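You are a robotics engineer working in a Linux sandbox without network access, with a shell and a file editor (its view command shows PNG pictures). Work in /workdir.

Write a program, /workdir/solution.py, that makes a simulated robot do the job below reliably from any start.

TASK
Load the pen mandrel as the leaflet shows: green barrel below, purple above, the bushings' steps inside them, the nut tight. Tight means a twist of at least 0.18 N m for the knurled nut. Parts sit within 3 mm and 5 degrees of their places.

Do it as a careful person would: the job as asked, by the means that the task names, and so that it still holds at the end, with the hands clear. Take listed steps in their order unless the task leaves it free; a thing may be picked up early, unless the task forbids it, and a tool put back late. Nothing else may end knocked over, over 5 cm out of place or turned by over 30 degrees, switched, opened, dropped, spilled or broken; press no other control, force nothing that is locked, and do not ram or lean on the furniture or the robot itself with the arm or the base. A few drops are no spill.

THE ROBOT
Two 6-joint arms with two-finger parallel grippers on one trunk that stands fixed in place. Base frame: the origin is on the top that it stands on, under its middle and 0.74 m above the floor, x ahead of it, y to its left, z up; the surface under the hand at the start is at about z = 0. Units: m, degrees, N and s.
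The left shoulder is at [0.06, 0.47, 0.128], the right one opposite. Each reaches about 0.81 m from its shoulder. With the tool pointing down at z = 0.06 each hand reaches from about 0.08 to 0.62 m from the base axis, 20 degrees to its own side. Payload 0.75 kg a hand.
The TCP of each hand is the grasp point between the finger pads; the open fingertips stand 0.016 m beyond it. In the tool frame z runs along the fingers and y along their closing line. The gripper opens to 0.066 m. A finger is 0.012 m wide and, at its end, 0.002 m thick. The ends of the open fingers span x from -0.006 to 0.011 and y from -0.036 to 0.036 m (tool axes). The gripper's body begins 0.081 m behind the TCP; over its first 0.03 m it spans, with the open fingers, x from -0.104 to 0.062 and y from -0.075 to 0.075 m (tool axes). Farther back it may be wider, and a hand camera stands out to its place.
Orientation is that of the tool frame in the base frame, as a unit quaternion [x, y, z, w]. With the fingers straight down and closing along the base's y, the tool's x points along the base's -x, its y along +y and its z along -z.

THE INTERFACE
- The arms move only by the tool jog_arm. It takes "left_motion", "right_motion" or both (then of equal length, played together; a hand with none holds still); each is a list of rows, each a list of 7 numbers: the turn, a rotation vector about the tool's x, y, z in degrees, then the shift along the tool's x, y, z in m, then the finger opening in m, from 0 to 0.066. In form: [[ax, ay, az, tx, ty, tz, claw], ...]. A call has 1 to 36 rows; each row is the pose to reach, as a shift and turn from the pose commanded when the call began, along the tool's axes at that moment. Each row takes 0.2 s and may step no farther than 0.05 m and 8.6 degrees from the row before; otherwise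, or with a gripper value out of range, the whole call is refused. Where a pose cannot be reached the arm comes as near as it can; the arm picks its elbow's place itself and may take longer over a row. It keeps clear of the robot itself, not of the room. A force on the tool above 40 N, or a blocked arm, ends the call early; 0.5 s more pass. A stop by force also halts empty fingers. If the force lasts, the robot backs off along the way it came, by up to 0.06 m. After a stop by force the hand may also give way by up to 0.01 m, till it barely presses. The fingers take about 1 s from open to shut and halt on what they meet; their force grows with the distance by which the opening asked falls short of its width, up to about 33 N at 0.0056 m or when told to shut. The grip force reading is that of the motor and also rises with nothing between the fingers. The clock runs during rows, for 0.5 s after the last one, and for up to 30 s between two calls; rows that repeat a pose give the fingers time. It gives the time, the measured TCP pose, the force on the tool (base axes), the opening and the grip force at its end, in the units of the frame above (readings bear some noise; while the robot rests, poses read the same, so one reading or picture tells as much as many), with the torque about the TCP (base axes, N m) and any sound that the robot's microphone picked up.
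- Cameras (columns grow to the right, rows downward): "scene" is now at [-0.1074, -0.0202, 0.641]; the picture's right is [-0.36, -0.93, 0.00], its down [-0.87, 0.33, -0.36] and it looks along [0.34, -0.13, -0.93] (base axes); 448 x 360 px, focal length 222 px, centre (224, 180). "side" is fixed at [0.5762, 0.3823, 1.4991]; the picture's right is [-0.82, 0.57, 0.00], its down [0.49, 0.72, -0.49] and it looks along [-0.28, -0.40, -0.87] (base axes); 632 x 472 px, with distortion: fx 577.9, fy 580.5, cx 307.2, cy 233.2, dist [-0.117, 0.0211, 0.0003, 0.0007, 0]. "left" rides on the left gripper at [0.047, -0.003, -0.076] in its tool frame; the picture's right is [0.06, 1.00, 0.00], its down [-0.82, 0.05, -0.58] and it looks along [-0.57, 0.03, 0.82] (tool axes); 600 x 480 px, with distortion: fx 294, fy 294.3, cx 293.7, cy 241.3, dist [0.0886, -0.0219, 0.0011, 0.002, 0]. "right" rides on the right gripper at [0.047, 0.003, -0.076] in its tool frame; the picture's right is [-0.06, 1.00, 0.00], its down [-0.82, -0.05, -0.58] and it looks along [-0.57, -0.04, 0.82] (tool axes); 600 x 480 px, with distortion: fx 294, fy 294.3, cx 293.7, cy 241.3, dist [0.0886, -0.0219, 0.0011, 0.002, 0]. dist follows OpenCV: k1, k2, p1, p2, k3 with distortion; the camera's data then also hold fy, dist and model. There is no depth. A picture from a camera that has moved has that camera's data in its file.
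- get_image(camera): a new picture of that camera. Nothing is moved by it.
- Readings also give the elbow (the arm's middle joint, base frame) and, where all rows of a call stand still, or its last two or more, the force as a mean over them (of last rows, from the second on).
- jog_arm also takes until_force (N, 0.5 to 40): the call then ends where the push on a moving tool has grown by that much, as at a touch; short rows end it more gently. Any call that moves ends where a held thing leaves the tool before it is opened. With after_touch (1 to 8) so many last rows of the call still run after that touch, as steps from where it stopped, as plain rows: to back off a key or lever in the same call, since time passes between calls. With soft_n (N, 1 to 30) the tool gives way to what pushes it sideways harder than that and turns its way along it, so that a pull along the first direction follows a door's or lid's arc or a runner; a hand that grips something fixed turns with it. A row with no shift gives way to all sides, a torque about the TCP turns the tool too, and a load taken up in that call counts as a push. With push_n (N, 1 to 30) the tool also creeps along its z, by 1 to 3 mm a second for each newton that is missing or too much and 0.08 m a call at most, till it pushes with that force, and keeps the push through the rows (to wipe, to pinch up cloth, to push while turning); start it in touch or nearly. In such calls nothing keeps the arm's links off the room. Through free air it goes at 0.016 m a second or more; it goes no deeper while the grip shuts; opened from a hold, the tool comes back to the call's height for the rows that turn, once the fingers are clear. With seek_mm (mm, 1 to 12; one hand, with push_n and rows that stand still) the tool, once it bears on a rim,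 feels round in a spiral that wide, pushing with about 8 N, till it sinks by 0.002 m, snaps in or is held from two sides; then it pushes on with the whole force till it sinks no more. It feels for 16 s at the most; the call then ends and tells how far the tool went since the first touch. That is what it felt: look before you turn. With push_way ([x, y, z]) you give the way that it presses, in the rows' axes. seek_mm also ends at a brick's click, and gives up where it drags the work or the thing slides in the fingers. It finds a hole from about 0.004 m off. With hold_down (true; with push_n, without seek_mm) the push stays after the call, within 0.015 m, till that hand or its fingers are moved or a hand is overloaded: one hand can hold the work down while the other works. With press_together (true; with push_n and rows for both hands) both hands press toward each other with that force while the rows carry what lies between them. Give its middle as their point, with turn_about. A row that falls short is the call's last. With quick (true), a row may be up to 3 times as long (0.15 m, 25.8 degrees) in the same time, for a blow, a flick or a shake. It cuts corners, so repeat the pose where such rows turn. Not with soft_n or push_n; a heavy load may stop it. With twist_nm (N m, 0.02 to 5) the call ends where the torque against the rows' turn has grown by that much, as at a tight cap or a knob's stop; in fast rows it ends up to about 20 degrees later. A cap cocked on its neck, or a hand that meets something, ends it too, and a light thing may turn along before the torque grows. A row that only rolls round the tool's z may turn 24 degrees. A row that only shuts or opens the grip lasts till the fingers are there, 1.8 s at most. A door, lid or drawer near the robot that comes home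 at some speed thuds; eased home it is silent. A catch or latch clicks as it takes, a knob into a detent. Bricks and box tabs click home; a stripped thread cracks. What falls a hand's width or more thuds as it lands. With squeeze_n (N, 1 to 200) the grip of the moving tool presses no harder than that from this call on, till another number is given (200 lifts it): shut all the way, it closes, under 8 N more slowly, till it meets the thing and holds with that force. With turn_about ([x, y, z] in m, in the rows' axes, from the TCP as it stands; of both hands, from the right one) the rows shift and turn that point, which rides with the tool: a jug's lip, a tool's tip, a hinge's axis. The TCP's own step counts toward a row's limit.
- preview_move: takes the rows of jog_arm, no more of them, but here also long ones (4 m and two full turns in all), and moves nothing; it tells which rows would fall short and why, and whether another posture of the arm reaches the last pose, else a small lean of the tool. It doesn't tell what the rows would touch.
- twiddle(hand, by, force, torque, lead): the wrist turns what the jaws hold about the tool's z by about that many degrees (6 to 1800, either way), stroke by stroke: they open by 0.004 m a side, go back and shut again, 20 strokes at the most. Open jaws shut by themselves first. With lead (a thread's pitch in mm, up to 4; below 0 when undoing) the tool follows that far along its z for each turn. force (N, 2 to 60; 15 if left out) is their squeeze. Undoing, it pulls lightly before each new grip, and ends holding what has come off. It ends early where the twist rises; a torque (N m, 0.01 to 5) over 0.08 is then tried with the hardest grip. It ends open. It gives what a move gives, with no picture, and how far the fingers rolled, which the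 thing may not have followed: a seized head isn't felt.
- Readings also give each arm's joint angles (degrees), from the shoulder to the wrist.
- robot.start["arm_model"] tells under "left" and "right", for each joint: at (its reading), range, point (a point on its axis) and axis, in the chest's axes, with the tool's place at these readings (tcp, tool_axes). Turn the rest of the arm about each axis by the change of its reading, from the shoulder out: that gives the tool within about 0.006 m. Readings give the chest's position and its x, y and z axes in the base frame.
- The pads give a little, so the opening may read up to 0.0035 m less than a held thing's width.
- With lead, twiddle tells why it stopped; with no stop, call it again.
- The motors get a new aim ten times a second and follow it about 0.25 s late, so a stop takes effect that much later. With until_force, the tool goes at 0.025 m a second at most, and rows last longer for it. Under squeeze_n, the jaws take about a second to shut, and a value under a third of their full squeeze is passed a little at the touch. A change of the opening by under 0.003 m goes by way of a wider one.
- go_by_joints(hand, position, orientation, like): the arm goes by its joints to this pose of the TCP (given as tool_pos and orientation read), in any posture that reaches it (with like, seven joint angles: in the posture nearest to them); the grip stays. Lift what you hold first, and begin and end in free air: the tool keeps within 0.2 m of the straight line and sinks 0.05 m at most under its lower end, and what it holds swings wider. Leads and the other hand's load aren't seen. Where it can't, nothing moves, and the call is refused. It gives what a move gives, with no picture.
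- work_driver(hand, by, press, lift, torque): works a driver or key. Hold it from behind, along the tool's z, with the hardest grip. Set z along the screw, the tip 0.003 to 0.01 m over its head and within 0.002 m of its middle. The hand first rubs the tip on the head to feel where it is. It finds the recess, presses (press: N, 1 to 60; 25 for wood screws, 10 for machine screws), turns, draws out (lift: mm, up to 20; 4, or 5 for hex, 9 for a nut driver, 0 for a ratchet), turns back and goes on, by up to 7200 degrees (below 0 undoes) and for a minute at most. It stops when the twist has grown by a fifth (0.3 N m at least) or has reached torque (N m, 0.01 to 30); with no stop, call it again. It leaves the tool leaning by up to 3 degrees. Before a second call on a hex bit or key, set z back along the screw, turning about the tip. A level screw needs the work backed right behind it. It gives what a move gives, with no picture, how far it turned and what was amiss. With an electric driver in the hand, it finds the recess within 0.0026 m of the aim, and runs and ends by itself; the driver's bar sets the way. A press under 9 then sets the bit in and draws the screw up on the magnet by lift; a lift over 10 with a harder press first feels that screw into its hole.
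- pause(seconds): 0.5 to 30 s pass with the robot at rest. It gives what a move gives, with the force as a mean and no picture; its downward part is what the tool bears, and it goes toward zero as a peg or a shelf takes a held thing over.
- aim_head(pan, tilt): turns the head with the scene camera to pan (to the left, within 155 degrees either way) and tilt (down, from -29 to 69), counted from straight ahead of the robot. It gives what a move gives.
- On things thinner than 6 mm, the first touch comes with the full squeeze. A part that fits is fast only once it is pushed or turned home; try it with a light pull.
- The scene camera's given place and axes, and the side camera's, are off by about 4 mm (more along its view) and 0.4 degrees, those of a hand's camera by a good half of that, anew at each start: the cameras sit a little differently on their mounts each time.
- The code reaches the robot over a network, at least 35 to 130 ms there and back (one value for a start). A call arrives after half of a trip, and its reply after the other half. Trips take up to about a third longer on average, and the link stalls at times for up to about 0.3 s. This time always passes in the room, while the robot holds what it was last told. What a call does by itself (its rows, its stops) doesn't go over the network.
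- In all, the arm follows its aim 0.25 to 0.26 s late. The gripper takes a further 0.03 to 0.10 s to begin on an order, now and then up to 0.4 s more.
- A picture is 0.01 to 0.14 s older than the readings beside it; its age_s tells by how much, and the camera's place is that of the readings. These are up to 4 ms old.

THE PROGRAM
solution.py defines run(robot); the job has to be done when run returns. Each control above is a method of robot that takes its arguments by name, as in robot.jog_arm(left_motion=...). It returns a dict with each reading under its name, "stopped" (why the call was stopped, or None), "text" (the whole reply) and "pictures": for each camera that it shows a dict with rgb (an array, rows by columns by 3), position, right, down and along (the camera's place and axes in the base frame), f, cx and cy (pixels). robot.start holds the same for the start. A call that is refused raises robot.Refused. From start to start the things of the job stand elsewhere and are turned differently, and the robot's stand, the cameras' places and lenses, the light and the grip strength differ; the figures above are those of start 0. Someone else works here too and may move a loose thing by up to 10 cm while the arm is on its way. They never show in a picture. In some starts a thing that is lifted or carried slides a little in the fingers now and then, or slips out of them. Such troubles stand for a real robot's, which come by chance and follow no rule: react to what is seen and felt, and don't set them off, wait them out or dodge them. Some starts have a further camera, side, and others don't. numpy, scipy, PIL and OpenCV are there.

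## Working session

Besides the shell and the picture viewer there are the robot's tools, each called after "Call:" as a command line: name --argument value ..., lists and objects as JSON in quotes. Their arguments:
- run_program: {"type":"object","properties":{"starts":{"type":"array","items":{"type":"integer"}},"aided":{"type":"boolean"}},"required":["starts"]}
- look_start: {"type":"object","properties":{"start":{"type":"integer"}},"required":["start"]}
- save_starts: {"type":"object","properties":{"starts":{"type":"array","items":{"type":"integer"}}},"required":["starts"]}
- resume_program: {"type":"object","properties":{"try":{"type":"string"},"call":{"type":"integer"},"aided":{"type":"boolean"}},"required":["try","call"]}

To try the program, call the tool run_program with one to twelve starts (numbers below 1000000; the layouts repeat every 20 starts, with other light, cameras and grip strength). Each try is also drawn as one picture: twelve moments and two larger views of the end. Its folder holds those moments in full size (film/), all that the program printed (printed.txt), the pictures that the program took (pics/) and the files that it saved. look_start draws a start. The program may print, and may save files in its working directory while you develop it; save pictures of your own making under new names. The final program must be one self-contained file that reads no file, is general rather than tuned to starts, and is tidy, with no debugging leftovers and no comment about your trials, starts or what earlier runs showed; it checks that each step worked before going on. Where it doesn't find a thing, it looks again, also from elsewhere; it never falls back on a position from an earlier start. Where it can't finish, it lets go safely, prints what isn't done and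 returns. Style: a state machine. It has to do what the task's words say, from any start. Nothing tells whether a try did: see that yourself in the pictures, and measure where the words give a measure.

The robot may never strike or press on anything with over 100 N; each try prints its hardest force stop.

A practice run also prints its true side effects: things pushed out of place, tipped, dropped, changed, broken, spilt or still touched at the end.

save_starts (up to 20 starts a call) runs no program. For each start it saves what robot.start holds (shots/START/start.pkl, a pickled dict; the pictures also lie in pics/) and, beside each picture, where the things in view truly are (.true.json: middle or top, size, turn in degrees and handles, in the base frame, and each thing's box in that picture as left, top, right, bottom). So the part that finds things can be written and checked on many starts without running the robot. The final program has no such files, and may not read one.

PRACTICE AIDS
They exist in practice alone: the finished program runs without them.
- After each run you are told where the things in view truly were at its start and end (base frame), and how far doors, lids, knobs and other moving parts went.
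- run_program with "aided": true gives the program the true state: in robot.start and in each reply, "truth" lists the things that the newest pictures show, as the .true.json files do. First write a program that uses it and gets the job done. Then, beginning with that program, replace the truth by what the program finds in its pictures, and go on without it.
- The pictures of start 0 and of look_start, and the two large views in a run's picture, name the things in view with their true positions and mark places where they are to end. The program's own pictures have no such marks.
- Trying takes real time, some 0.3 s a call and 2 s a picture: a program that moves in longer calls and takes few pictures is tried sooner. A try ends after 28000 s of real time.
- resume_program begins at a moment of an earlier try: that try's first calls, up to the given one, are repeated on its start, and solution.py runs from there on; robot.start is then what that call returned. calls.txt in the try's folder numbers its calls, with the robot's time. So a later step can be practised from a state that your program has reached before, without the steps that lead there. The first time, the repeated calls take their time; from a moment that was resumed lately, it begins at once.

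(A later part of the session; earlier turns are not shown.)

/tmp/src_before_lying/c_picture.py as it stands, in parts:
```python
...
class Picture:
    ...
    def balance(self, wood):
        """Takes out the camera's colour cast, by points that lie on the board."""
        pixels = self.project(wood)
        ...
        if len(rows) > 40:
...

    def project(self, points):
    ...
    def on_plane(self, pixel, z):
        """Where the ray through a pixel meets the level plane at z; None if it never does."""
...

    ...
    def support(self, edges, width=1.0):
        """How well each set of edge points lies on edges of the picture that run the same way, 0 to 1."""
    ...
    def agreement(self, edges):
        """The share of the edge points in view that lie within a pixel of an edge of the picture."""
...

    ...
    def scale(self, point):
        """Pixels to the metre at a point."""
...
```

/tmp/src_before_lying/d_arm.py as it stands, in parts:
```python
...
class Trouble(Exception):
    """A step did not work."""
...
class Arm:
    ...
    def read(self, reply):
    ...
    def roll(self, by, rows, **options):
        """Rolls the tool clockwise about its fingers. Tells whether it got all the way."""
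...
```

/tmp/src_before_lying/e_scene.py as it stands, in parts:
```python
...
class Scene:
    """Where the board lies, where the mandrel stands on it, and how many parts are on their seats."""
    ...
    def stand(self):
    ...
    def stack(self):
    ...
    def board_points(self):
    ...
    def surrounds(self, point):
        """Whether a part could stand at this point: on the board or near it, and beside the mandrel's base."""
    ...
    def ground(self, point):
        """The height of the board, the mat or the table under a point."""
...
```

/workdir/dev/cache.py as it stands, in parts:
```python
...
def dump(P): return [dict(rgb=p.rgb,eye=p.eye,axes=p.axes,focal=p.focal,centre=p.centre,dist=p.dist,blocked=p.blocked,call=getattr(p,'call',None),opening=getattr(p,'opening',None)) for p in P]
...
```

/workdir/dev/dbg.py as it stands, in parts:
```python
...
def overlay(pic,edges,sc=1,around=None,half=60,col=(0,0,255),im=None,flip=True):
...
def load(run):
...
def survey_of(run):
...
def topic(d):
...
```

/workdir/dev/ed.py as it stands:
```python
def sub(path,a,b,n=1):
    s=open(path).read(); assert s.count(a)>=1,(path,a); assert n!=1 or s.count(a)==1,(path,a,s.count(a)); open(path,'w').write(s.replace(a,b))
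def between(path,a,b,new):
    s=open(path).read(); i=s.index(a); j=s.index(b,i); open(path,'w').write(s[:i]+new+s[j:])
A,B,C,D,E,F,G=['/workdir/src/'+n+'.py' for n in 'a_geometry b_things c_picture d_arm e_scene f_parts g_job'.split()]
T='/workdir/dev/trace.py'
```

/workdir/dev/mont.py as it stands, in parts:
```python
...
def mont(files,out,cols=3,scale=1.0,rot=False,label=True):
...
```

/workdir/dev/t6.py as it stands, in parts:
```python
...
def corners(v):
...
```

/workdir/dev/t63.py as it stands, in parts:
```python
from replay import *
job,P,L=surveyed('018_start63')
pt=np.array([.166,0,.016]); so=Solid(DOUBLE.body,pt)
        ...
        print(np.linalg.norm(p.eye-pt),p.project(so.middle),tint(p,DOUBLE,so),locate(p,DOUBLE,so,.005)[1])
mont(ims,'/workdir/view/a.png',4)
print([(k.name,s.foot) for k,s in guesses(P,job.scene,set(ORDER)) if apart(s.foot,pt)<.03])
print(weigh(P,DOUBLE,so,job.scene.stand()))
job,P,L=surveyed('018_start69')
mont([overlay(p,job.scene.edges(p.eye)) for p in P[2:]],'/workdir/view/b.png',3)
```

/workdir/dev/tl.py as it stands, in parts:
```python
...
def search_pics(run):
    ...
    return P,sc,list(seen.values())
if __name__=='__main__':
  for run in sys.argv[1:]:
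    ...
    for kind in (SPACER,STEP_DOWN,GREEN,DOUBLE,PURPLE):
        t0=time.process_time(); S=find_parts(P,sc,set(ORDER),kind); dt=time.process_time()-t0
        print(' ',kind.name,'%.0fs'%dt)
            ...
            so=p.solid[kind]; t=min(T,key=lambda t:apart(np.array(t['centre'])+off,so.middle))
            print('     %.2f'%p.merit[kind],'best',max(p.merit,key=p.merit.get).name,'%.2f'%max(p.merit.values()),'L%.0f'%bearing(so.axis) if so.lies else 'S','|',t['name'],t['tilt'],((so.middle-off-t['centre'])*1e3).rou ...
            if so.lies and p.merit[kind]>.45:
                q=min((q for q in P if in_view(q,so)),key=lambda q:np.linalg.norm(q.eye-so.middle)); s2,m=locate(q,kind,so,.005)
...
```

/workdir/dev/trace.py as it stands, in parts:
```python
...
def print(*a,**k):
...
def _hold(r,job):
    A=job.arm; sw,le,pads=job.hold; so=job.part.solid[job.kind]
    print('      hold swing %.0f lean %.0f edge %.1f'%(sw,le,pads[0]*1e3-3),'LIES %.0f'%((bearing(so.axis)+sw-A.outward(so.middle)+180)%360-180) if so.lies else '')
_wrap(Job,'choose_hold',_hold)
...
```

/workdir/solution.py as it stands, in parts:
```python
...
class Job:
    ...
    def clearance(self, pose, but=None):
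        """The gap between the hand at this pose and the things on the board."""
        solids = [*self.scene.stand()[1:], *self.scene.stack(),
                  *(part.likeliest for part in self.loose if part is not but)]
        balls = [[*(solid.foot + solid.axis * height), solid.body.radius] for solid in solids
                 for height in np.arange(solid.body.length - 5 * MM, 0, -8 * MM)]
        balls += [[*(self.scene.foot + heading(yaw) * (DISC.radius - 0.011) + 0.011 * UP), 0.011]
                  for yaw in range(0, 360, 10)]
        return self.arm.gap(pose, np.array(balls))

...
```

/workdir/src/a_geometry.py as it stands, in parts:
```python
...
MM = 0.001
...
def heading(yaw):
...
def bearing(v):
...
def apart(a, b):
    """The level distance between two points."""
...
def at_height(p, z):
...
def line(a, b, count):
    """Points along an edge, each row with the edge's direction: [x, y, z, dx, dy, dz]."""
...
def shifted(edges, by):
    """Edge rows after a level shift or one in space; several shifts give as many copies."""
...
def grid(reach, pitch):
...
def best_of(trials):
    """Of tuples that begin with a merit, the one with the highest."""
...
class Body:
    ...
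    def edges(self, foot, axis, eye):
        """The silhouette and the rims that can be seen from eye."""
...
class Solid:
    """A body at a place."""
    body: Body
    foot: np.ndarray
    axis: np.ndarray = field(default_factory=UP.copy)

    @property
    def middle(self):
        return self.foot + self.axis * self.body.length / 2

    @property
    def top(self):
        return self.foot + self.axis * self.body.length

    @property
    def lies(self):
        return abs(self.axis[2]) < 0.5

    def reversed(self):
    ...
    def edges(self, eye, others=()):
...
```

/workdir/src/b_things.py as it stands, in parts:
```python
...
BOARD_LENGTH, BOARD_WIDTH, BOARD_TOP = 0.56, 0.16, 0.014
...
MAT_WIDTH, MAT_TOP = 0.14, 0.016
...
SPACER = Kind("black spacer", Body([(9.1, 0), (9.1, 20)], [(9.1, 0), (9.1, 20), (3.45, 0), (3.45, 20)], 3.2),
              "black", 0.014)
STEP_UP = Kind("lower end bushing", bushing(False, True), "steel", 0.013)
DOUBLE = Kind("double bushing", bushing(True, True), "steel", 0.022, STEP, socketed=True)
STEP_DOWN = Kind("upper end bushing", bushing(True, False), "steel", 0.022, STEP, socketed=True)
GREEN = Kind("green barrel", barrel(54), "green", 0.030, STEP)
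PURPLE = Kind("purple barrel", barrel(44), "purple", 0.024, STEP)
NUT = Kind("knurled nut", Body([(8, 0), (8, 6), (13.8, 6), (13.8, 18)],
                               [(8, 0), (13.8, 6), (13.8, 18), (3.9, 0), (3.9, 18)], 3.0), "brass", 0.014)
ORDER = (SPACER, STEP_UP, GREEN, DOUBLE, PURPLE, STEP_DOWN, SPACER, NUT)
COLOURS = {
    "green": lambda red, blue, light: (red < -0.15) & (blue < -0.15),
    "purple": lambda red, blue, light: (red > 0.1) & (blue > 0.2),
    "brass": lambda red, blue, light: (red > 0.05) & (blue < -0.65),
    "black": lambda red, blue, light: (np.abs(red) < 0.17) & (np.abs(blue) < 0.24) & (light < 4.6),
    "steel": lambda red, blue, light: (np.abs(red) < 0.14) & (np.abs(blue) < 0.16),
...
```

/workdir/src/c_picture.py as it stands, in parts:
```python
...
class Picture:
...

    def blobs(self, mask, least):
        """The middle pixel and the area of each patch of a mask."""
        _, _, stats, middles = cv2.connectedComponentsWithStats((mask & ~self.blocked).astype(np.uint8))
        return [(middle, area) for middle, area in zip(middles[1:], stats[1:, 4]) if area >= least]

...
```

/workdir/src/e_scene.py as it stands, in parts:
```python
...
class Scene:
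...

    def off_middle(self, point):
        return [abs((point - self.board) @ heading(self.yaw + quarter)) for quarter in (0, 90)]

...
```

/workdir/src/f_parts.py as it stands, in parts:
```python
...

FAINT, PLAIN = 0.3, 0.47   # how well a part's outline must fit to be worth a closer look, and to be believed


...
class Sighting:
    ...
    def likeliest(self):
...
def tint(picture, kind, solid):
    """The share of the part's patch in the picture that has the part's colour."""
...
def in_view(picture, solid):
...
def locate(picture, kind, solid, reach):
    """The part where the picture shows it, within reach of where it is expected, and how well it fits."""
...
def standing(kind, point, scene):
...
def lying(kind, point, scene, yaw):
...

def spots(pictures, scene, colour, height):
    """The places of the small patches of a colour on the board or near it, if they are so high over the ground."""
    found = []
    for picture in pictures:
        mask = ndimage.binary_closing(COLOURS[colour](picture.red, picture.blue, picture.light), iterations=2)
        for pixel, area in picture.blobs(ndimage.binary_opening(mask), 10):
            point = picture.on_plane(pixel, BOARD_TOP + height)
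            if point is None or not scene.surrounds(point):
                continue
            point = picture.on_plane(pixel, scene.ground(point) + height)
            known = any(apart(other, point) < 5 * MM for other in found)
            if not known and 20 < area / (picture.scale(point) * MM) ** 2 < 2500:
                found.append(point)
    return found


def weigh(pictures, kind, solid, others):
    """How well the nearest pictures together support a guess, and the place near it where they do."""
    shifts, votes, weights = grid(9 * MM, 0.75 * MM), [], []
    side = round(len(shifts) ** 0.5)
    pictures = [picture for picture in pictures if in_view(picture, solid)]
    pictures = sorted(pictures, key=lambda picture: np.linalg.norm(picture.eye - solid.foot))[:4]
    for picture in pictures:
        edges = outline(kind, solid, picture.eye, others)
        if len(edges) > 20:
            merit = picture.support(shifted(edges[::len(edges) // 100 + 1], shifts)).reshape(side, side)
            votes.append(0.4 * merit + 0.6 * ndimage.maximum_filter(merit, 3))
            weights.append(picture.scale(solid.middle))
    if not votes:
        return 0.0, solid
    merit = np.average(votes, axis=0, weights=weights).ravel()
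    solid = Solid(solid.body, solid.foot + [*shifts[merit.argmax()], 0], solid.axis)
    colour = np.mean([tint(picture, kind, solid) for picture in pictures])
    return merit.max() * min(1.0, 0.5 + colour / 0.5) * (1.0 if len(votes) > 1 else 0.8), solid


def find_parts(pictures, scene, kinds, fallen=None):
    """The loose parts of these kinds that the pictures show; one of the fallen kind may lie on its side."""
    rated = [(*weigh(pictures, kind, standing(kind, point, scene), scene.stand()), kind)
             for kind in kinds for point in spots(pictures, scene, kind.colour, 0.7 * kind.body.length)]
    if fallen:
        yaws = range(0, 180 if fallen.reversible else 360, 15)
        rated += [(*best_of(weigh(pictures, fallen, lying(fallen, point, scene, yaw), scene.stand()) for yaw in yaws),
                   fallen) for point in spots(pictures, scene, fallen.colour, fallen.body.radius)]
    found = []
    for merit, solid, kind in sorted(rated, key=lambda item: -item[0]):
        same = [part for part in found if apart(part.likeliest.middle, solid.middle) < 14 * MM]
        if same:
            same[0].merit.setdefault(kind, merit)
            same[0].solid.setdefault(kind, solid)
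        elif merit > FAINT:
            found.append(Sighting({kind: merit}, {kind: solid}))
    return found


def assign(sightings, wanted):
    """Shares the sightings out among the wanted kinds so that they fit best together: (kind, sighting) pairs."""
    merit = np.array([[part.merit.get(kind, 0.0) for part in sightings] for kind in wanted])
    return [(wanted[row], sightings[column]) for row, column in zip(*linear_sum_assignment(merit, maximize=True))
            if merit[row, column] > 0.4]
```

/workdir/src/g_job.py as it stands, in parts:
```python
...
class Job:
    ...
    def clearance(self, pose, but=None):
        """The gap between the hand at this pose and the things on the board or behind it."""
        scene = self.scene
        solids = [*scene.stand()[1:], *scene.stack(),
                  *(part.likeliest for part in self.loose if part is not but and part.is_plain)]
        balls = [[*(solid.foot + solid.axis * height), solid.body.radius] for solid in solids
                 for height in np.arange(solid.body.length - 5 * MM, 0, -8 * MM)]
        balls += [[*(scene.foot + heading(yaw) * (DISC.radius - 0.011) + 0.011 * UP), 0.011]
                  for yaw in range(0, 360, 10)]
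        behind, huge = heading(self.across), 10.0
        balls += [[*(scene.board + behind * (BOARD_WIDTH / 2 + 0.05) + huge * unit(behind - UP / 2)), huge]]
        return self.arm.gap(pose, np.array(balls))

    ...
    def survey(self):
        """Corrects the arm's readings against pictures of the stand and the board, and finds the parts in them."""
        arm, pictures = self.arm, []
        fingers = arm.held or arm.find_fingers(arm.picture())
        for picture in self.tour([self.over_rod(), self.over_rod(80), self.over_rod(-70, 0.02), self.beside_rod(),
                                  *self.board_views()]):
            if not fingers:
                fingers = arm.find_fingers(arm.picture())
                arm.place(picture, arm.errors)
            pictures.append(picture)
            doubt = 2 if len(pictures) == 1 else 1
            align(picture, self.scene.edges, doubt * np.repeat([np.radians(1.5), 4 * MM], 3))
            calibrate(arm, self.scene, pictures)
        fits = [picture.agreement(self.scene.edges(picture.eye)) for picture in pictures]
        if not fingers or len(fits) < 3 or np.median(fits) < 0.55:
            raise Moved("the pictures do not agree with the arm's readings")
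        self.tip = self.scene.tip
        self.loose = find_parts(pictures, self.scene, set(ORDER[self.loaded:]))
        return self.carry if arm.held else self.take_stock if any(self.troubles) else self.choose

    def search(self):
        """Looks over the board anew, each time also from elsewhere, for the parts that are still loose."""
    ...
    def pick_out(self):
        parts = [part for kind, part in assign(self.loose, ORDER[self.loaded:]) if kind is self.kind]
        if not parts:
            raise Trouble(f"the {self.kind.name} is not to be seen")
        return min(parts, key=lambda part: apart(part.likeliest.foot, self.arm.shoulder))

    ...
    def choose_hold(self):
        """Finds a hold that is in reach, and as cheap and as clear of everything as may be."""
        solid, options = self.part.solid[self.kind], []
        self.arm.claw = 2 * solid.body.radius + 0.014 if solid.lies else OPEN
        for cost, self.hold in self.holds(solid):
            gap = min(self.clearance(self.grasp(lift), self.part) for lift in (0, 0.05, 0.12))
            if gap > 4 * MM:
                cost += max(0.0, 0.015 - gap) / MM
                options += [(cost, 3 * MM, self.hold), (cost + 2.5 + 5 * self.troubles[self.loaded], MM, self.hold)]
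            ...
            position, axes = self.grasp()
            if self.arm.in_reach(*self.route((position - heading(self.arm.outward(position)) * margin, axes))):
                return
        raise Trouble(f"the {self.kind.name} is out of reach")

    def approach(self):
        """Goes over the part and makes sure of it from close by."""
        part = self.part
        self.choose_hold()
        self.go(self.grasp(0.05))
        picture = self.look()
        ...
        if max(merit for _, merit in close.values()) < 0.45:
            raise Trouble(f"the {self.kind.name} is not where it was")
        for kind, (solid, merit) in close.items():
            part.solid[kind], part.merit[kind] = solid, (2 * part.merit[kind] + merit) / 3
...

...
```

```bash
cat /tmp/bash_jobs.1000/dbe45d50b506/stdout; cat /tmp/c1.txt /tmp/c2.txt | wc -l; top -bn1 | head -12; ls -la /workdir/view/018*
```

```text
018_start70 [-0.0014  0.0047  0.    ]
  black spacer 118s
     0.70 best black spacer 0.70 S | black spacer 0 [-2.  0.  0.]
     0.38 best double bushing 0.52 S | double bushing 0 [ -3.   6. -13.]
     0.37 best black spacer 0.37 L45 | end bushing 90 [-4.  1.  1.]
  upper end bushing 129s
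     0.47 best black spacer 0.70 S | black spacer 0 [-3.  0.  3.]
     0.49 best double bushing 0.52 S | double bushing 0 [ -5.   2. -10.]
     0.47 best upper end bushing 0.47 L-135 | end bushing 90 [-3.  1. -0.]
     0.46 best upper end bushing 0.46 L-120 | black spacer 90 [ 3. -0. -1.]
     0.40 best upper end bushing 0.40 L-120 | end bushing 90 [ 2. -0. -0.]
  green barrel 34s
     0.65 best green barrel 0.65 L45 | green pen barrel 90 [2. 1. 0.]
  double bushing 80s
     0.43 best black spacer 0.70 S | black spacer 0 [-1.  0.  6.]
     0.52 best double bushing 0.52 S | double bushing 0 [-4.  3. -7.]
  purple barrel 35s
     0.65 best purple barrel 0.65 S | purple pen barrel 0 [-2.  1.  0.]
018_start71 [0.0047 0.0018 0.    ]
  black spacer 117s
     0.81 best black spacer 0.81 S | black spacer 0 [-0. -1.  0.]
     0.38 best lower end bushing 0.76 S | end bushing 0 [ 1.  0. -1.]
     0.68 best black spacer 0.68 L30 | black spacer 90 [1. 1. 0.]
     0.41 best lower end bushing 0.41 S | end bushing 90 [2. 0. 2.]
     0.39 best black spacer 0.39 L165 | double bushing 90 [-0. -3.  1.]
  upper end bushing 112s
     0.58 best black spacer 0.81 S | black spacer 0 [ 1. -3.  3.]
     0.67 best lower end bushing 0.76 S | end bushing 0 [ 1. -1.  2.]
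     0.53 best upper end bushing 0.53 L-150 | black spacer 90 [ 1.  2. -1.]
     0.44 best upper end bushing 0.44 L-30 | end bushing 90 [-1. -0. -0.]
     0.40 best upper end bushing 0.40 L-15 | double bushing 90 [-2.  2. -0.]
  green barrel 32s
     0.65 best green barrel 0.65 L45 | green pen barrel 90 [ 1. -0.  0.]
  double bushing 70s
     0.50 best black spacer 0.81 S | black spacer 0 [ 2. -3.  6.]
     0.62 best lower end bushing 0.76 S | end bushing 0 [ 2. -1.  5.]
     0.41 best lower end bushing 0.43 L30 | black spacer 90 [-2.  1. -1.]
     0.39 best lower end bushing 0.41 L150 | end bushing 90 [ 2. -2. -0.]
     0.41 best double bushing 0.41 L0 | double bushing 90 [-0.  0. -0.]
  purple barrel 24s
     0.59 best purple barrel 0.59 L0 | purple pen barrel 90 [-0. -0.  0.]
33
top - 02:52:53 up  8:05,  0 users,  load average: 1.53, 3.10, 2.91
Tasks: 74 total, 1 running, 72 sleep, 0 d-sleep, 0 stopped, 1 zombie
%Cpu(s): 16.3 us,  9.3 sy,  0.0 ni, 72.1 id,  2.3 wa,  0.0 hi,  0.0 si,  0.0 st 
MiB Mem :   3987.3 total,   3421.7 free,    357.7 used,    442.5 buff/cache     
MiB Swap:      0.0 total,      0.0 free,      0.0 used.   3629.5 avail Mem 

  PID USER      PR  NI    VIRT    RES    SHR S  %CPU  %MEM     TIME+ COMMAND
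    1 root      10 -10   68836  14136   9976 S   0.0   0.3   3:18.18 process_a+
    2 root      20   0       0      0      0 S   0.0   0.0   0:00.00 kthreadd
    3 root      20   0       0      0      0 S   0.0   0.0   0:00.00 pool_work+
    4 root       0 -20       0      0      0 I   0.0   0.0   0:00.00 kworker/R+
    5 root       0 -20       0      0      0 I   0.0   0.0   0:00.00 kworker/R+
-rw-r--r-- 1 agent agent 217056 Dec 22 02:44 /workdir/view/018_start70.png
-rw-r--r-- 1 agent agent 324086 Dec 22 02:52 /workdir/view/018_start71.png
```

```bash
cd /workdir/dev && cat > tl2.py <<'E'
from tl import *
ims=[]
for run in ['018_start70','018_start71','018_start72','018_start73']:
    P,sc,T=search_pics(run); off=(sc.foot-[.2,-.23,0])*[1,1,0]
    pickle.dump(([dict(rgb=p.rgb,eye=p.eye,axes=p.axes,focal=p.focal,centre=p.centre,dist=p.dist,blocked=p.blocked) for p in P],sc.board,sc.yaw,sc.foot,T),open(f'/workdir/runs/{run}/search.pkl','wb'))
    for t in T:
        if t['tilt']!=90 or 'barrel' in t['name']: continue
        kind={'black spacer':SPACER,'end bushing':STEP_UP,'double bushing':DOUBLE}[t['name']]
        c=np.array(t['centre'])+off
        Q=sorted([q for q in P if in_view(q,lying(kind,c,sc,0))],key=lambda q:np.linalg.norm(q.eye-c))[:3]
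        if run[-1] in '01':
          for q in Q:
            so=lying(kind,c,sc,t['yaw']-90); s2,m=locate(q,kind,so,.005); s3,m3=locate(q,kind,so.reversed(),.005)
            if m3>m: s2,m,m3=s3,m3,m
            im=overlay(q,s2.edges(q.eye)[::2],3,s2.middle,30); cv2.putText(im,f'{m:.2f} r{m3:.2f} t{tint(q,kind,s2):.1f}',(3,16),0,.5,(255,255,255),2); ims.append(im)
        print(run,t['name'],t['centre'],t['yaw'],[round(np.linalg.norm(q.eye-c),2) for q in Q])
mont(ims,'/workdir/view/a.png',6)
E
time python tl2.py; python - <<'E'
from dbg import *
import cProfile,pstats
out,b,y,f,T=pickle.load(open('/workdir/runs/018_start70/search.pkl','rb')); sc=Scene(b,y,f); P=[topic(d) for d in out]
for p in P: p.balance(sc.board_points())
for c in COLOURS: print(c,len(spots(P,sc,c,.01)))
pt=np.array([.172,-.368,.02])
cProfile.run('[weigh(P,STEP_UP,lying(STEP_UP,pt,sc,y),sc.stand()) for y in range(0,360,15)]','/tmp/p')
pstats.Stats('/tmp/p').sort_stats('tottime').print_stats(6)
E
```

```text
018_start70 end bushing [0.172, -0.372, 0.022] 152.0 [np.float64(0.23), np.float64(0.23), np.float64(0.26)]
018_start70 end bushing [0.207, -0.034, 0.022] 136.0 [np.float64(0.23), np.float64(0.24), np.float64(0.25)]
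018_start70 black spacer [0.182, -0.316, 0.023] 147.0 [np.float64(0.23), np.float64(0.24), np.float64(0.26)]
018_start71 double bushing [0.087, -0.043, 0.008] 92.0 [np.float64(0.31), np.float64(0.33), np.float64(0.45)]
018_start71 end bushing [0.192, -0.08, 0.022] 60.0 [np.float64(0.23), np.float64(0.24), np.float64(0.26)]
018_start71 black spacer [0.259, -0.318, 0.023] 118.0 [np.float64(0.26), np.float64(0.27), np.float64(0.3)]
018_start72 black spacer [0.136, -0.077, 0.023] 37.0 [np.float64(0.27), np.float64(0.28), np.float64(0.4)]
018_start72 double bushing [0.131, -0.12, 0.022] -3.0 [np.float64(0.27), np.float64(0.27), np.float64(0.38)]
018_start72 end bushing [0.178, -0.099, 0.022] 58.0 [np.float64(0.23), np.float64(0.24), np.float64(0.26)]
018_start72 black spacer [0.151, -0.282, 0.025] -112.0 [np.float64(0.23), np.float64(0.26), np.float64(0.28)]
018_start73 black spacer [0.28, 0.148, 0.009] -174.0 []
018_start73 end bushing [0.13, -0.385, 0.022] 134.0 [np.float64(0.28), np.float64(0.29), np.float64(0.38)]
018_start73 double bushing [0.15, -0.147, 0.022] 29.0 [np.float64(0.23), np.float64(0.25), np.float64(0.26)]
018_start73 end bushing [0.001, -0.069, 0.008] 146.0 [np.float64(0.36), np.float64(0.48), np.float64(0.48)]
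018_start73 black spacer [0.23, -0.492, 0.023] -92.0 [np.float64(0.25), np.float64(0.28), np.float64(0.46)]
green 4
purple 4
brass 4
black 36
steel 23
Tue Dec 22 02:53:22 2026    /tmp/p

         163131 function calls in 3.510 seconds

   Ordered by: internal time
   List reduced from 164 to 6 due to restriction <6>

   ncalls  tottime  percall  cumtime  percall filename:lineno(function)
      528    0.782    0.001    0.858    0.002 src:315(project)
     5016    0.558    0.000    0.558    0.000 {method 'reduce' of 'numpy.ufunc' objects}
      384    0.360    0.001    0.360    0.001 {remap}
      480    0.337    0.001    0.630    0.001 src:141(hides)
       96    0.133    0.001    1.136    0.012 src:344(trace)
      288    0.127    0.000    0.767    0.003 src:354(<genexpr>)


real	0m11.617s
user	0m11.247s
sys	0m0.437s
```

View /workdir/view/a.png

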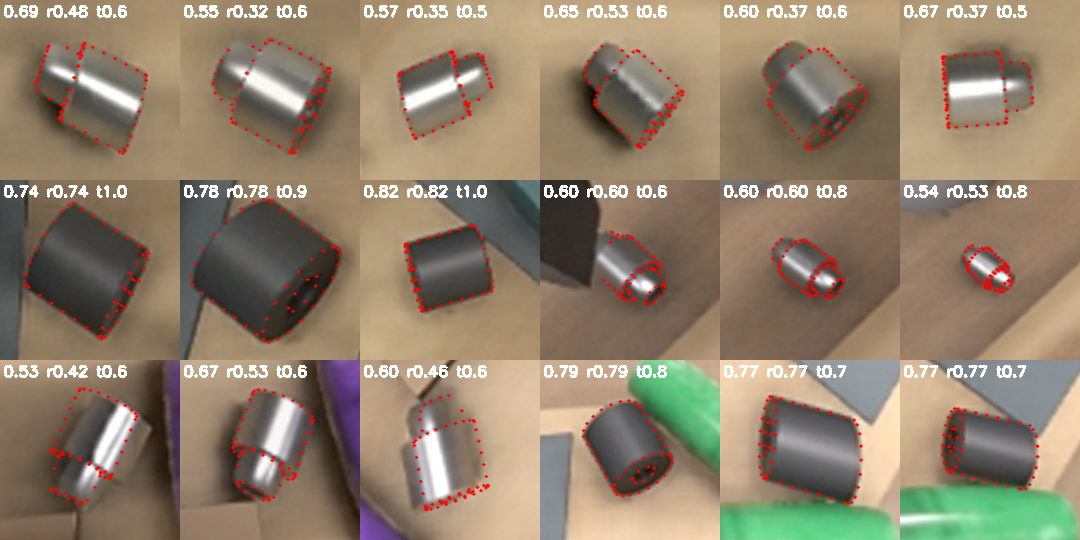

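```bash
cd /workdir/dev && cat > ts.py <<'E'
from dbg import *
TR={(165,-340):SPACER,(165,-120):SPACER,(165,-400):STEP_UP,(165,-60):STEP_DOWN,(165,0):DOUBLE,(235,-370):GREEN,(235,-90):PURPLE,(200,-460):NUT}
runs=sorted(r.split('/')[-2] for r in glob.glob('/workdir/runs/01[6-9]_*/survey.pkl'))
for run in runs[int(sys.argv[1])::2]:
    P,sc=survey_of(run); off=(sc.foot-[.2,-.23,0])*[1,1,0]; S=find_parts(P,sc,set(ORDER)); out=[]; used=[]
    for xy,k in TR.items():
        c=np.array([*xy,0])*MM+off; m=[p for p in S if apart(p.likeliest.foot,c)<.008]
        if not m: out.append('----/----'); continue
        p=m[0]; used.append(p); o=max([v for kk,v in p.merit.items() if kk is not k] or [0])
        out.append('%.2f/%.2f'%(p.merit.get(k,0),o) if k.colour=='steel' else '%.2f'%p.merit.get(k,0))
    junk=[(round(float(max(p.merit.values())),2),max(p.merit,key=p.merit.get).name[:5],*np.round((p.likeliest.foot-off)[:2]*1e3).astype(int).tolist()) for p in S if p not in used]
    print(run[-3:],' '.join(out),junk[:3],flush=True)
E
export OMP_NUM_THREADS=1; (python ts.py 0 > /tmp/s0.txt &); timeout 570 python ts.py 1 > /tmp/s1.txt; sleep 5; cat /tmp/s0.txt /tmp/s1.txt
```

```text
t40 0.74 0.76 0.73/0.61 0.72/0.61 0.54/0.52 0.78 0.71 0.76 [(0.38, 'black', 340, -293), (0.32, 'black', 339, -312), (0.31, 'black', 339, -176)]
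t42 0.71 0.74 0.70/0.63 0.63/0.54 0.52/0.46 0.76 0.67 0.72 [(0.34, 'black', 335, -307), (0.32, 'black', 336, -289)]
t44 0.76 0.76 0.68/0.58 0.67/0.55 0.53/0.47 0.79 0.73 0.78 [(0.32, 'black', 346, -283)]
t46 0.73 0.71 0.70/0.58 0.71/0.59 0.60/0.54 0.78 0.67 0.77 [(0.33, 'black', 360, -267)]
t48 0.74 0.74 0.69/0.58 0.65/0.57 0.53/0.50 0.78 0.71 0.76 [(0.36, 'black', 340, -288), (0.34, 'black', 15, 116), (0.32, 'black', 338, -307)]
t52 0.74 0.73 0.68/0.57 0.64/0.54 0.48/0.46 0.76 0.68 0.74 [(0.33, 'black', 348, -231)]
rt0 0.77 0.76 0.71/0.57 0.76/0.62 0.58/0.55 0.76 0.70 0.78 [(0.33, 'black', 339, -292)]
rt2 0.73 0.76 0.72/0.59 0.70/0.59 0.53/0.49 0.77 0.71 0.74 [(0.37, 'black', 336, -288), (0.34, 'black', 341, -172), (0.31, 'black', 336, -309)]
t51 0.77 0.77 0.71/0.59 0.74/0.61 0.55/0.50 0.78 0.73 0.76 [(0.33, 'black', 340, -281), (0.3, 'black', 354, 129)]
t55 0.77 0.75 0.69/0.56 0.71/0.59 0.57/0.55 0.76 0.70 0.75 [(0.34, 'black', 16, 113), (0.33, 'black', 363, -256)]
t59 0.76 0.77 0.68/0.60 0.77/0.65 0.62/0.59 0.78 0.70 0.76 [(0.31, 'black', 329, -250)]
t64 0.74 0.76 0.72/0.60 0.74/0.64 0.53/0.48 0.79 0.73 0.78 [(0.39, 'black', 19, 114), (0.33, 'black', 346, -283), (0.33, 'black', 360, -169)]
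t66 0.76 0.74 0.77/0.63 0.67/0.54 0.59/0.55 0.73 0.68 0.79 []
t68 0.75 0.75 0.68/0.57 0.69/0.58 0.54/0.50 0.77 0.70 0.74 [(0.32, 'black', 341, -288)]
t70 0.74 0.74 0.70/0.56 0.68/0.56 0.59/0.53 0.76 0.70 0.77 [(0.32, 'black', 350, -260)]
t72 0.76 0.75 0.72/0.56 0.72/0.59 0.59/0.54 0.79 0.73 0.77 [(0.35, 'black', 348, -229)]
t74 0.75 0.77 0.70/0.60 0.68/0.58 0.55/0.51 0.79 0.71 0.77 [(0.35, 'black', 320, -268), (0.31, 'black', 320, -247)]
t41 0.74 0.76 0.73/0.60 0.69/0.61 0.57/0.51 0.78 0.71 0.76 [(0.35, 'black', 321, -227), (0.34, 'black', 319, -246), (0.32, 'black', 324, -110)]
t43 0.73 0.75 0.68/0.56 0.66/0.57 0.51/0.47 0.74 0.68 0.75 [(0.32, 'black', 359, -239)]
t45 0.75 0.78 0.72/0.59 0.68/0.57 0.55/0.48 0.79 0.72 0.76 [(0.33, 'black', 341, -283), (0.32, 'black', 21, 119), (0.3, 'green', 359, -298)]
t47 0.74 0.76 0.77/0.62 0.71/0.56 0.59/0.56 0.78 0.71 0.77 []
t50 0.70 0.71 0.75/0.69 0.69/0.60 0.63/0.59 0.75 0.66 0.74 [(0.34, 'black', 351, -259), (0.33, 'black', 353, -279)]
t54 0.77 0.78 0.66/0.55 0.69/0.59 0.59/0.54 0.80 0.73 0.75 [(0.33, 'black', 319, -269), (0.33, 'black', 319, -248), (0.3, 'black', 362, 126)]
rt1 0.72 0.71 0.70/0.60 0.75/0.62 0.62/0.58 0.75 0.67 0.74 [(0.33, 'black', 319, -245), (0.31, 'black', 321, -109)]
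t49 0.72 0.71 0.72/0.59 0.71/0.62 0.57/0.52 0.76 0.68 0.76 [(0.32, 'black', 341, -245), (0.32, 'black', 340, -267)]
t53 0.73 0.74 0.73/0.62 0.68/0.55 0.61/0.57 0.76 0.69 0.76 [(0.33, 'black', 345, -292), (0.31, 'black', 349, -311), (0.3, 'black', 325, -177)]
t57 0.73 0.74 0.73/0.66 0.70/0.62 0.49/0.46 0.76 0.66 0.73 [(0.34, 'black', 364, -222)]
t63 0.74 0.72 0.65/0.56 0.62/0.53 0.45/0.41 0.73 0.64 0.71 [(0.33, 'black', 359, -241)]
t65 0.75 0.76 0.71/0.59 0.69/0.59 0.58/0.50 0.77 0.74 0.75 [(0.36, 'black', 13, 119), (0.33, 'black', 343, -303), (0.33, 'black', 340, -283)]
t67 0.76 0.75 0.79/0.65 0.70/0.59 0.52/0.48 0.75 0.70 0.78 [(0.32, 'black', 332, -115), (0.31, 'black', 335, -232)]
t69 0.73 0.71 0.61/0.57 0.66/0.57 0.56/0.53 0.79 0.70 0.77 [(0.33, 'black', 341, -246)]
t71 0.77 0.75 0.72/0.59 0.73/0.64 0.60/0.51 0.82 0.74 0.74 [(0.39, 'black', 115, -456), (0.36, 'black', 16, 119), (0.33, 'black', 340, -281)]
t73 0.75 0.78 0.66/0.57 0.73/0.62 0.60/0.54 0.80 0.72 0.76 [(0.33, 'black', 346, -292)]
```

```bash
cd /workdir/dev && python - <<'E'
from ed import *
sub(F,'''FAINT, PLAIN = 0.3, 0.47   # how well a part's outline must fit to be worth a closer look, and to be believed
''','''LEAST_MERIT = 0.36   # how well a part's outline must fit from afar to be worth a closer look
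''')
sub(F,'''
    @property
    def is_plain(self):
        return max(self.merit.values()) > PLAIN
''','')
sub(G,'''                  *(part.likeliest for part in self.loose if part is not but and part.is_plain)]''','''                  *(part.likeliest for part in self.loose if part is not but)]''')
sub(G,'''        solids = [*scene.stand()[1:], *scene.stack(),
                  *(part''','''        solids = [*scene.stand()[1:], *scene.stack(), *(part''')
between(F,'def spots(','def weigh(','''def spots(pictures, scene, colour, height, least):
    """The places of the small patches of a colour on the board or near it, if they are so high over the ground."""
    found = []
    for picture in pictures:
        mask = COLOURS[colour](picture.red, picture.blue, picture.light)
        if colour in ("black", "steel"):
            mask &= ~picture.covered_by(scene.mat_corners())
        for pixel, area in picture.blobs(ndimage.binary_opening(ndimage.binary_closing(mask, iterations=2)), 10):
            point = picture.on_plane(pixel, BOARD_TOP + height)
            if point is None or not scene.surrounds(point):
                continue
            point = picture.on_plane(pixel, scene.ground(point) + height)
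            known = any(apart(other, point) < 5 * MM for other in found)
            if not known and least < area / picture.scale(point) ** 2 < 0.05 ** 2:
                found.append(point)
    return found


''')
between(F,'def find_parts(','    found = []\n    for merit, solid, kind in sorted','''def weigh_lying(pictures, kind, point, scene):
    """How well the pictures support a part that lies near a point, and how it then lies."""
    yaws = np.arange(0, 180 if kind.reversible else 360, 20)
    for turns in ((-7, 0, 7), (-3, 0, 3), ()):
        merit, solid = best_of(weigh(pictures, kind, lying(kind, point, scene, yaw), scene.stand()) for yaw in yaws)
        point, yaws = solid.middle, np.add(bearing(solid.axis), turns)
    return merit, solid


def find_parts(pictures, scene, kinds, fallen=None):
    """The loose parts of these kinds that the pictures show; one of the fallen kind may lie on its side."""
    rated = [(*weigh(pictures, kind, standing(kind, point, scene), scene.stand()), kind) for kind in kinds
             for point in spots(pictures, scene, kind.colour, 0.7 * kind.body.length, 20 * MM ** 2)]
    if fallen:
        body = fallen.body
        rated += [(*weigh_lying(pictures, fallen, point, scene), fallen)
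                  for point in spots(pictures, scene, fallen.colour, body.radius, 0.5 * body.radius * body.length)]
''')
sub(F,'elif merit > FAINT:','elif merit > LEAST_MERIT:')
sub(F,'''    return [(wanted[row], sightings[column]) for row, column in zip(*linear_sum_assignment(merit, maximize=True))
            if merit[row, column] > 0.4]''','''    return [(wanted[row], sightings[column]) for row, column in zip(*linear_sum_assignment(-merit ** 2))
            if merit[row, column] > LEAST_MERIT]''')
sub(C,'''    def blobs(self''','''    def covered_by(self, corners):
        """The mask of a flat shape with these corners."""
        rim = np.vstack([line(a, b, 12)[:, :3] for a, b in zip(corners, np.roll(corners, 1, axis=0))])
        mask = cv2.fillPoly(np.zeros(self.blocked.shape, np.uint8), [np.round(self.project(rim)).astype(np.int32)], 1)
        return mask > 0

    def blobs(self''')
sub(E,'''    def off_middle(self''','''    def mat_corners(self):
        return [at_height(self.board, MAT_TOP) + heading(self.yaw + yaw) * 0.75 * MAT_WIDTH for yaw in range(45, 360, 90)]

    def off_middle(self''')
sub(G,'np.median(fits) < 0.55','np.median(fits) < 0.45')
E
python - <<'E'
s=open('tl.py').read()
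s=s.replace("P,sc,T=search_pics(run); off","P,sc,T=cached(run); off").replace("if __name__","""def cached(run):
    out,b,y,f,T=pickle.load(open(f'/workdir/runs/{run}/search.pkl','rb')); sc=Scene(b,y,f); P=[topic(d) for d in out]
    for p in P: p.balance(sc.board_points())
    return P,sc,T
if __name__""").replace("find_parts(P,sc,set(ORDER),kind)","find_parts(P,sc,{kind},kind)").replace("p.merit[kind]>.45","p.merit[kind]>.36").replace("'best',max(p.merit,key=p.merit.get).name,'%.2f'%max(p.merit.values()),","").replace("t['tilt'],((","t['tilt'],t['yaw']-90,((")
open('tl.py','w').write(s)
E
python - <<'E'
from dbg import *
for run in ('018_start69','018_start63','017_start53'):
    P,sc=survey_of(run); o=[]
    for d in (0,.004,.008,.02):
        s=Scene(sc.board+[d,d*.7,0],sc.yaw,sc.foot+[d,d*.7,0]); o.append(round(np.median([p.agreement(s.edges(p.eye)) for p in P]),2))
    print(run,o)
E
export OMP_NUM_THREADS=1; (python tl.py 018_start70 018_start71 > /tmp/s0.txt &); timeout 560 python tl.py 018_start72 018_start73 > /tmp/s1.txt; sleep 10; cat /tmp/s0.txt /tmp/s1.txt
```

```text
018_start69 [np.float64(0.6), np.float64(0.16), np.float64(0.14), np.float64(0.07)]
018_start63 [np.float64(0.82), np.float64(0.15), np.float64(0.11), np.float64(0.06)]
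017_start53 [np.float64(0.69), np.float64(0.16), np.float64(0.1), np.float64(0.09)]
018_start70 [-0.0014  0.0047  0.    ]
  black spacer 95s
     0.70 S | black spacer 0 1.0 [-2.  0.  0.]
     0.64 L57 | black spacer 90 57.0 [ 1. -0.  0.]
     0.38 S | double bushing 0 -5.0 [ -3.   6. -13.]
     0.37 L47 | end bushing 90 46.0 [-5.  2.  1.]
  upper end bushing 100s
     0.49 S | double bushing 0 -5.0 [ -5.   2. -10.]
     0.48 L-133 | end bushing 90 46.0 [-3.  1. -0.]
     0.47 S | black spacer 0 1.0 [-3.  0.  3.]
     0.47 L-124 | black spacer 90 57.0 [ 3. -0. -1.]
     0.41 L-117 | end bushing 90 62.0 [ 2. -1. -0.]
  green barrel 9s
     0.66 L47 | green pen barrel 90 45.0 [2. 1. 0.]
  double bushing 73s
     0.52 S | double bushing 0 -5.0 [-4.  3. -7.]
     0.43 S | black spacer 0 1.0 [-1.  0.  6.]
     0.37 L56 | black spacer 90 57.0 [ 1. -3. -1.]
     0.36 L63 | end bushing 90 62.0 [ 1. -3. -0.]
  purple barrel 14s
     0.65 S | purple pen barrel 0 7.0 [-2.  1.  0.]
018_start71 [0.0047 0.0018 0.    ]
  black spacer 73s
     0.81 S | black spacer 0 9.0 [-0. -1.  0.]
     0.68 L27 | black spacer 90 28.0 [1. 1. 0.]
     0.41 S | end bushing 90 -30.0 [2. 0. 2.]
     0.40 L157 | double bushing 90 2.0 [-1. -1.  1.]
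     0.38 S | end bushing 0 5.0 [ 1.  0. -1.]
  upper end bushing 92s
     0.67 S | end bushing 0 5.0 [ 1. -1.  2.]
     0.58 S | black spacer 0 9.0 [ 1. -3.  3.]
     0.53 L-150 | black spacer 90 28.0 [ 1.  2. -1.]
     0.45 L-27 | end bushing 90 -30.0 [ 1.  2. -0.]
     0.42 L160 | double bushing 90 2.0 [ 3. -1. -0.]
  green barrel 6s
     0.67 L43 | green pen barrel 90 43.0 [ 1. -0.  0.]
  double bushing 70s
     0.62 S | end bushing 0 5.0 [ 2. -1.  5.]
     0.50 S | black spacer 0 9.0 [ 2. -3.  6.]
     0.42 L-3 | double bushing 90 2.0 [-0.  1. -0.]
     0.41 L143 | purple pen barrel 90 5.0 [-38. -98.  -0.]
     0.41 L127 | black spacer 90 28.0 [ 1. -6. -1.]
     0.38 L150 | end bushing 90 -30.0 [ 2. -2. -0.]
  purple barrel 4s
     0.67 L4 | purple pen barrel 90 5.0 [-1. -0.  0.]
018_start72 [-0.0033  0.0001  0.    ]
  black spacer 128s
     0.69 L127 | black spacer 90 -53.0 [-1.  1.  0.]
     0.52 L160 | black spacer 90 -202.0 [-1.  0.  0.]
     0.45 S | end bushing 0 9.0 [ 0.  1. -1.]
     0.41 S | end bushing 90 -32.0 [-3.  6.  2.]
     0.39 L0 | purple pen barrel 90 -27.0 [ 85.   7. -15.]
     0.36 L133 | double bushing 90 -93.0 [ 34. -67.   3.]
  upper end bushing 110s
     0.62 S | end bushing 0 9.0 [ 0. -0.  2.]
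     0.48 L147 | end bushing 90 -32.0 [-0.  1. -0.]
     0.46 L-53 | black spacer 90 -53.0 [-3.  0. -1.]
     0.41 L-16 | black spacer 90 -202.0 [-3. -2. -1.]
     0.41 L-93 | double bushing 90 -93.0 [-0.  4. -0.]
  green barrel 12s
     0.64 L123 | green pen barrel 90 -57.0 [0. 0. 0.]
  double bushing 79s
     0.57 S | end bushing 0 9.0 [-1. -2.  5.]
     0.43 L87 | double bushing 90 -93.0 [-0.  0. -0.]
     0.42 L147 | end bushing 90 -32.0 [-3.  2. -0.]
     0.38 L124 | black spacer 90 -53.0 [-5.  2. -1.]
  purple barrel 8s
     0.72 L153 | purple pen barrel 90 -27.0 [-1.  0.  0.]
018_start73 [0.0015 0.0028 0.    ]
  black spacer 61s
     0.69 L0 | black spacer 90 -182.0 [ 3. -2.  0.]
     0.38 L107 | end bushing 90 56.0 [-1. -2.  1.]
     0.38 L20 | double bushing 90 -61.0 [-13.  -3.   1.]
  upper end bushing 68s
     0.54 L177 | black spacer 90 -182.0 [ 4. -4. -1.]
     0.44 L-60 | double bushing 90 -61.0 [-3.  3. -0.]
     0.40 S | black spacer 90 -264.0 [-2. -9.  4.]
     0.37 L-133 | end bushing 90 44.0 [ 1. -2. -0.]
  green barrel 6s
     0.65 L103 | green pen barrel 90 -79.0 [2. 1. 0.]
  double bushing 47s
     0.44 L120 | double bushing 90 -61.0 [-1.  0. -0.]
     0.41 L-10 | black spacer 90 -182.0 [ 6.  1. -1.]
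     0.39 S | black spacer 90 -264.0 [-0. -7.  7.]
  purple barrel 8s
     0.73 L20 | purple pen barrel 90 20.0 [-1.  2.  0.]
```

```bash
cd /workdir/dev && python - <<'E'
from ed import *
between(F,'def weigh(pictures','    pictures = [picture for','''def weigh(pictures, kind, solid, others, coarseness=1):
    """How well the nearest pictures together support a guess, and the place near it where they do."""
    shifts, votes, weights = grid(9 * MM, 0.75 * MM * coarseness), [], []
    side = round(len(shifts) ** 0.5)
''')
sub(F,'''            merit = picture.support(shifted(edges[::len(edges) // 100 + 1], shifts)).reshape(side, side)
''','''            edges = edges[::len(edges) * coarseness // 100 + 1]
            merit = picture.support(shifted(edges, shifts), coarseness).reshape(side, side)
''')
between(F,'''    yaws = np.arange(0, 180 if''','def find_parts(','''    def best(point, yaws, coarseness):
        return best_of(weigh(pictures, kind, lying(kind, point, scene, yaw), scene.stand(), coarseness) for yaw in yaws)

    _, rough = best(point, range(0, 180 if kind.reversible else 360, 15), 2)
    turns = (-6, 0, 6) if kind.reversible else (-6, 0, 6, 174, 180, 186)
    return best(rough.middle, np.add(bearing(rough.axis), turns), 1)


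''')
sub(F,'''    """How well the pictures support a part that lies near a point, and how it then lies."""
''','''    """How well the pictures support a part that lies near a point, and how it then lies."""

''')
sub(G,'''        """Finds a hold that is in reach, and as cheap and as clear of everything as may be."""''','''        """Finds a hold that is in reach, and as cheap and as clear of everything as may be. Tells if there is one."""''')
sub(G,'''axes))):
                return
        raise Trouble(f"the {self.kind.name} is out of reach")
''','''axes))):
                return True
        return False

    def pass_over(self, reason):
        print(f"what was taken for the {self.kind.name} {reason}")
        self.loose.remove(self.part)
        return self.choose
''')
sub(G,'''        self.choose_hold()
''','''        if not self.choose_hold():
            return self.pass_over("is out of reach")
''')
sub(G,'''            raise Trouble(f"the {self.kind.name} is not where it was")
        for kind''','''            return self.pass_over("is not there")
        for kind''')
sub(G,'''            raise Trouble(f"the {self.kind.name} is not to be seen")
        return min''','''            raise Trouble(f"no {self.kind.name} is to be had")
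        return min''')
sub(T,"print('      hold swing","print('      hold' if r else '      NO HOLD',end=' '); print('swing")
E
export OMP_NUM_THREADS=1; (python tl.py 018_start70 018_start71 > /tmp/s0.txt &); timeout 560 python tl.py 018_start72 018_start73 > /tmp/s1.txt; sleep 10; cat /tmp/s0.txt /tmp/s1.txt | grep -v " S |"
```

```text
018_start70 [-0.0014  0.0047  0.    ]
  black spacer 45s
     0.63 L60 | black spacer 90 57.0 [ 1. -0.  0.]
     0.37 L45 | end bushing 90 46.0 [-4.  1.  1.]
  upper end bushing 68s
     0.47 L-135 | end bushing 90 46.0 [-3.  1. -0.]
     0.47 L-126 | black spacer 90 57.0 [ 4. -1. -1.]
     0.40 L-120 | end bushing 90 62.0 [ 2. -0. -0.]
  green barrel 5s
     0.66 L45 | green pen barrel 90 45.0 [2. 1. 0.]
  double bushing 37s
     0.36 L54 | black spacer 90 57.0 [ 1. -3. -1.]
  purple barrel 7s
018_start71 [0.0047 0.0018 0.    ]
  black spacer 31s
     0.68 L30 | black spacer 90 28.0 [1. 1. 0.]
     0.40 L159 | double bushing 90 2.0 [-1. -1.  1.]
  upper end bushing 59s
     0.53 L-150 | black spacer 90 28.0 [ 1.  2. -1.]
     0.45 L-24 | end bushing 90 -30.0 [ 1.  2. -0.]
     0.42 L159 | double bushing 90 2.0 [ 3. -1. -0.]
  green barrel 4s
     0.65 L45 | green pen barrel 90 43.0 [ 1. -0.  0.]
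  double bushing 41s
     0.41 L165 | double bushing 90 2.0 [-0. -1. -0.]
     0.40 L120 | black spacer 90 28.0 [-3.  0. -1.]
     0.38 L141 | purple pen barrel 90 5.0 [-39. -98.  -0.]
  purple barrel 4s
     0.67 L6 | purple pen barrel 90 5.0 [-1. -0.  0.]
018_start72 [-0.0033  0.0001  0.    ]
  black spacer 60s
     0.69 L126 | black spacer 90 -53.0 [-1.  1.  0.]
     0.52 L159 | black spacer 90 -202.0 [-1.  0.  0.]
     0.38 L-6 | purple pen barrel 90 -27.0 [ 86.   7. -15.]
  upper end bushing 73s
     0.46 L-54 | black spacer 90 -53.0 [-2.  1. -1.]
     0.41 L-96 | double bushing 90 -93.0 [-0.  4. -0.]
     0.41 L-15 | black spacer 90 -202.0 [-3. -2. -1.]
     0.39 L54 | end bushing 90 -32.0 [-5.  4. -0.]
  green barrel 6s
     0.59 L126 | green pen barrel 90 -57.0 [-0. -0.  0.]
  double bushing 39s
     0.39 L81 | double bushing 90 -93.0 [-1.  0. -0.]
     0.37 L141 | end bushing 90 -32.0 [-1.  4. -0.]
     0.37 L120 | black spacer 90 -53.0 [-5.  2. -1.]
  purple barrel 5s
     0.69 L150 | purple pen barrel 90 -27.0 [-1. -0.  0.]
018_start73 [0.0015 0.0028 0.    ]
  black spacer 29s
     0.69 L0 | black spacer 90 -182.0 [ 3. -2.  0.]
     0.37 L90 | end bushing 90 56.0 [ 2. -4.  1.]
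     0.36 L15 | double bushing 90 -61.0 [-14.  -2.   1.]
  upper end bushing 43s
     0.53 L174 | black spacer 90 -182.0 [ 4. -4. -1.]
     0.44 L-60 | double bushing 90 -61.0 [-3.  3. -0.]
  green barrel 4s
     0.63 L105 | green pen barrel 90 -79.0 [2. 1. 0.]
  double bushing 30s
     0.44 L120 | double bushing 90 -61.0 [-1.  0. -0.]
     0.39 L171 | black spacer 90 -182.0 [ 6.  2. -1.]
  purple barrel 6s
     0.73 L21 | purple pen barrel 90 20.0 [-1.  2.  0.]
```

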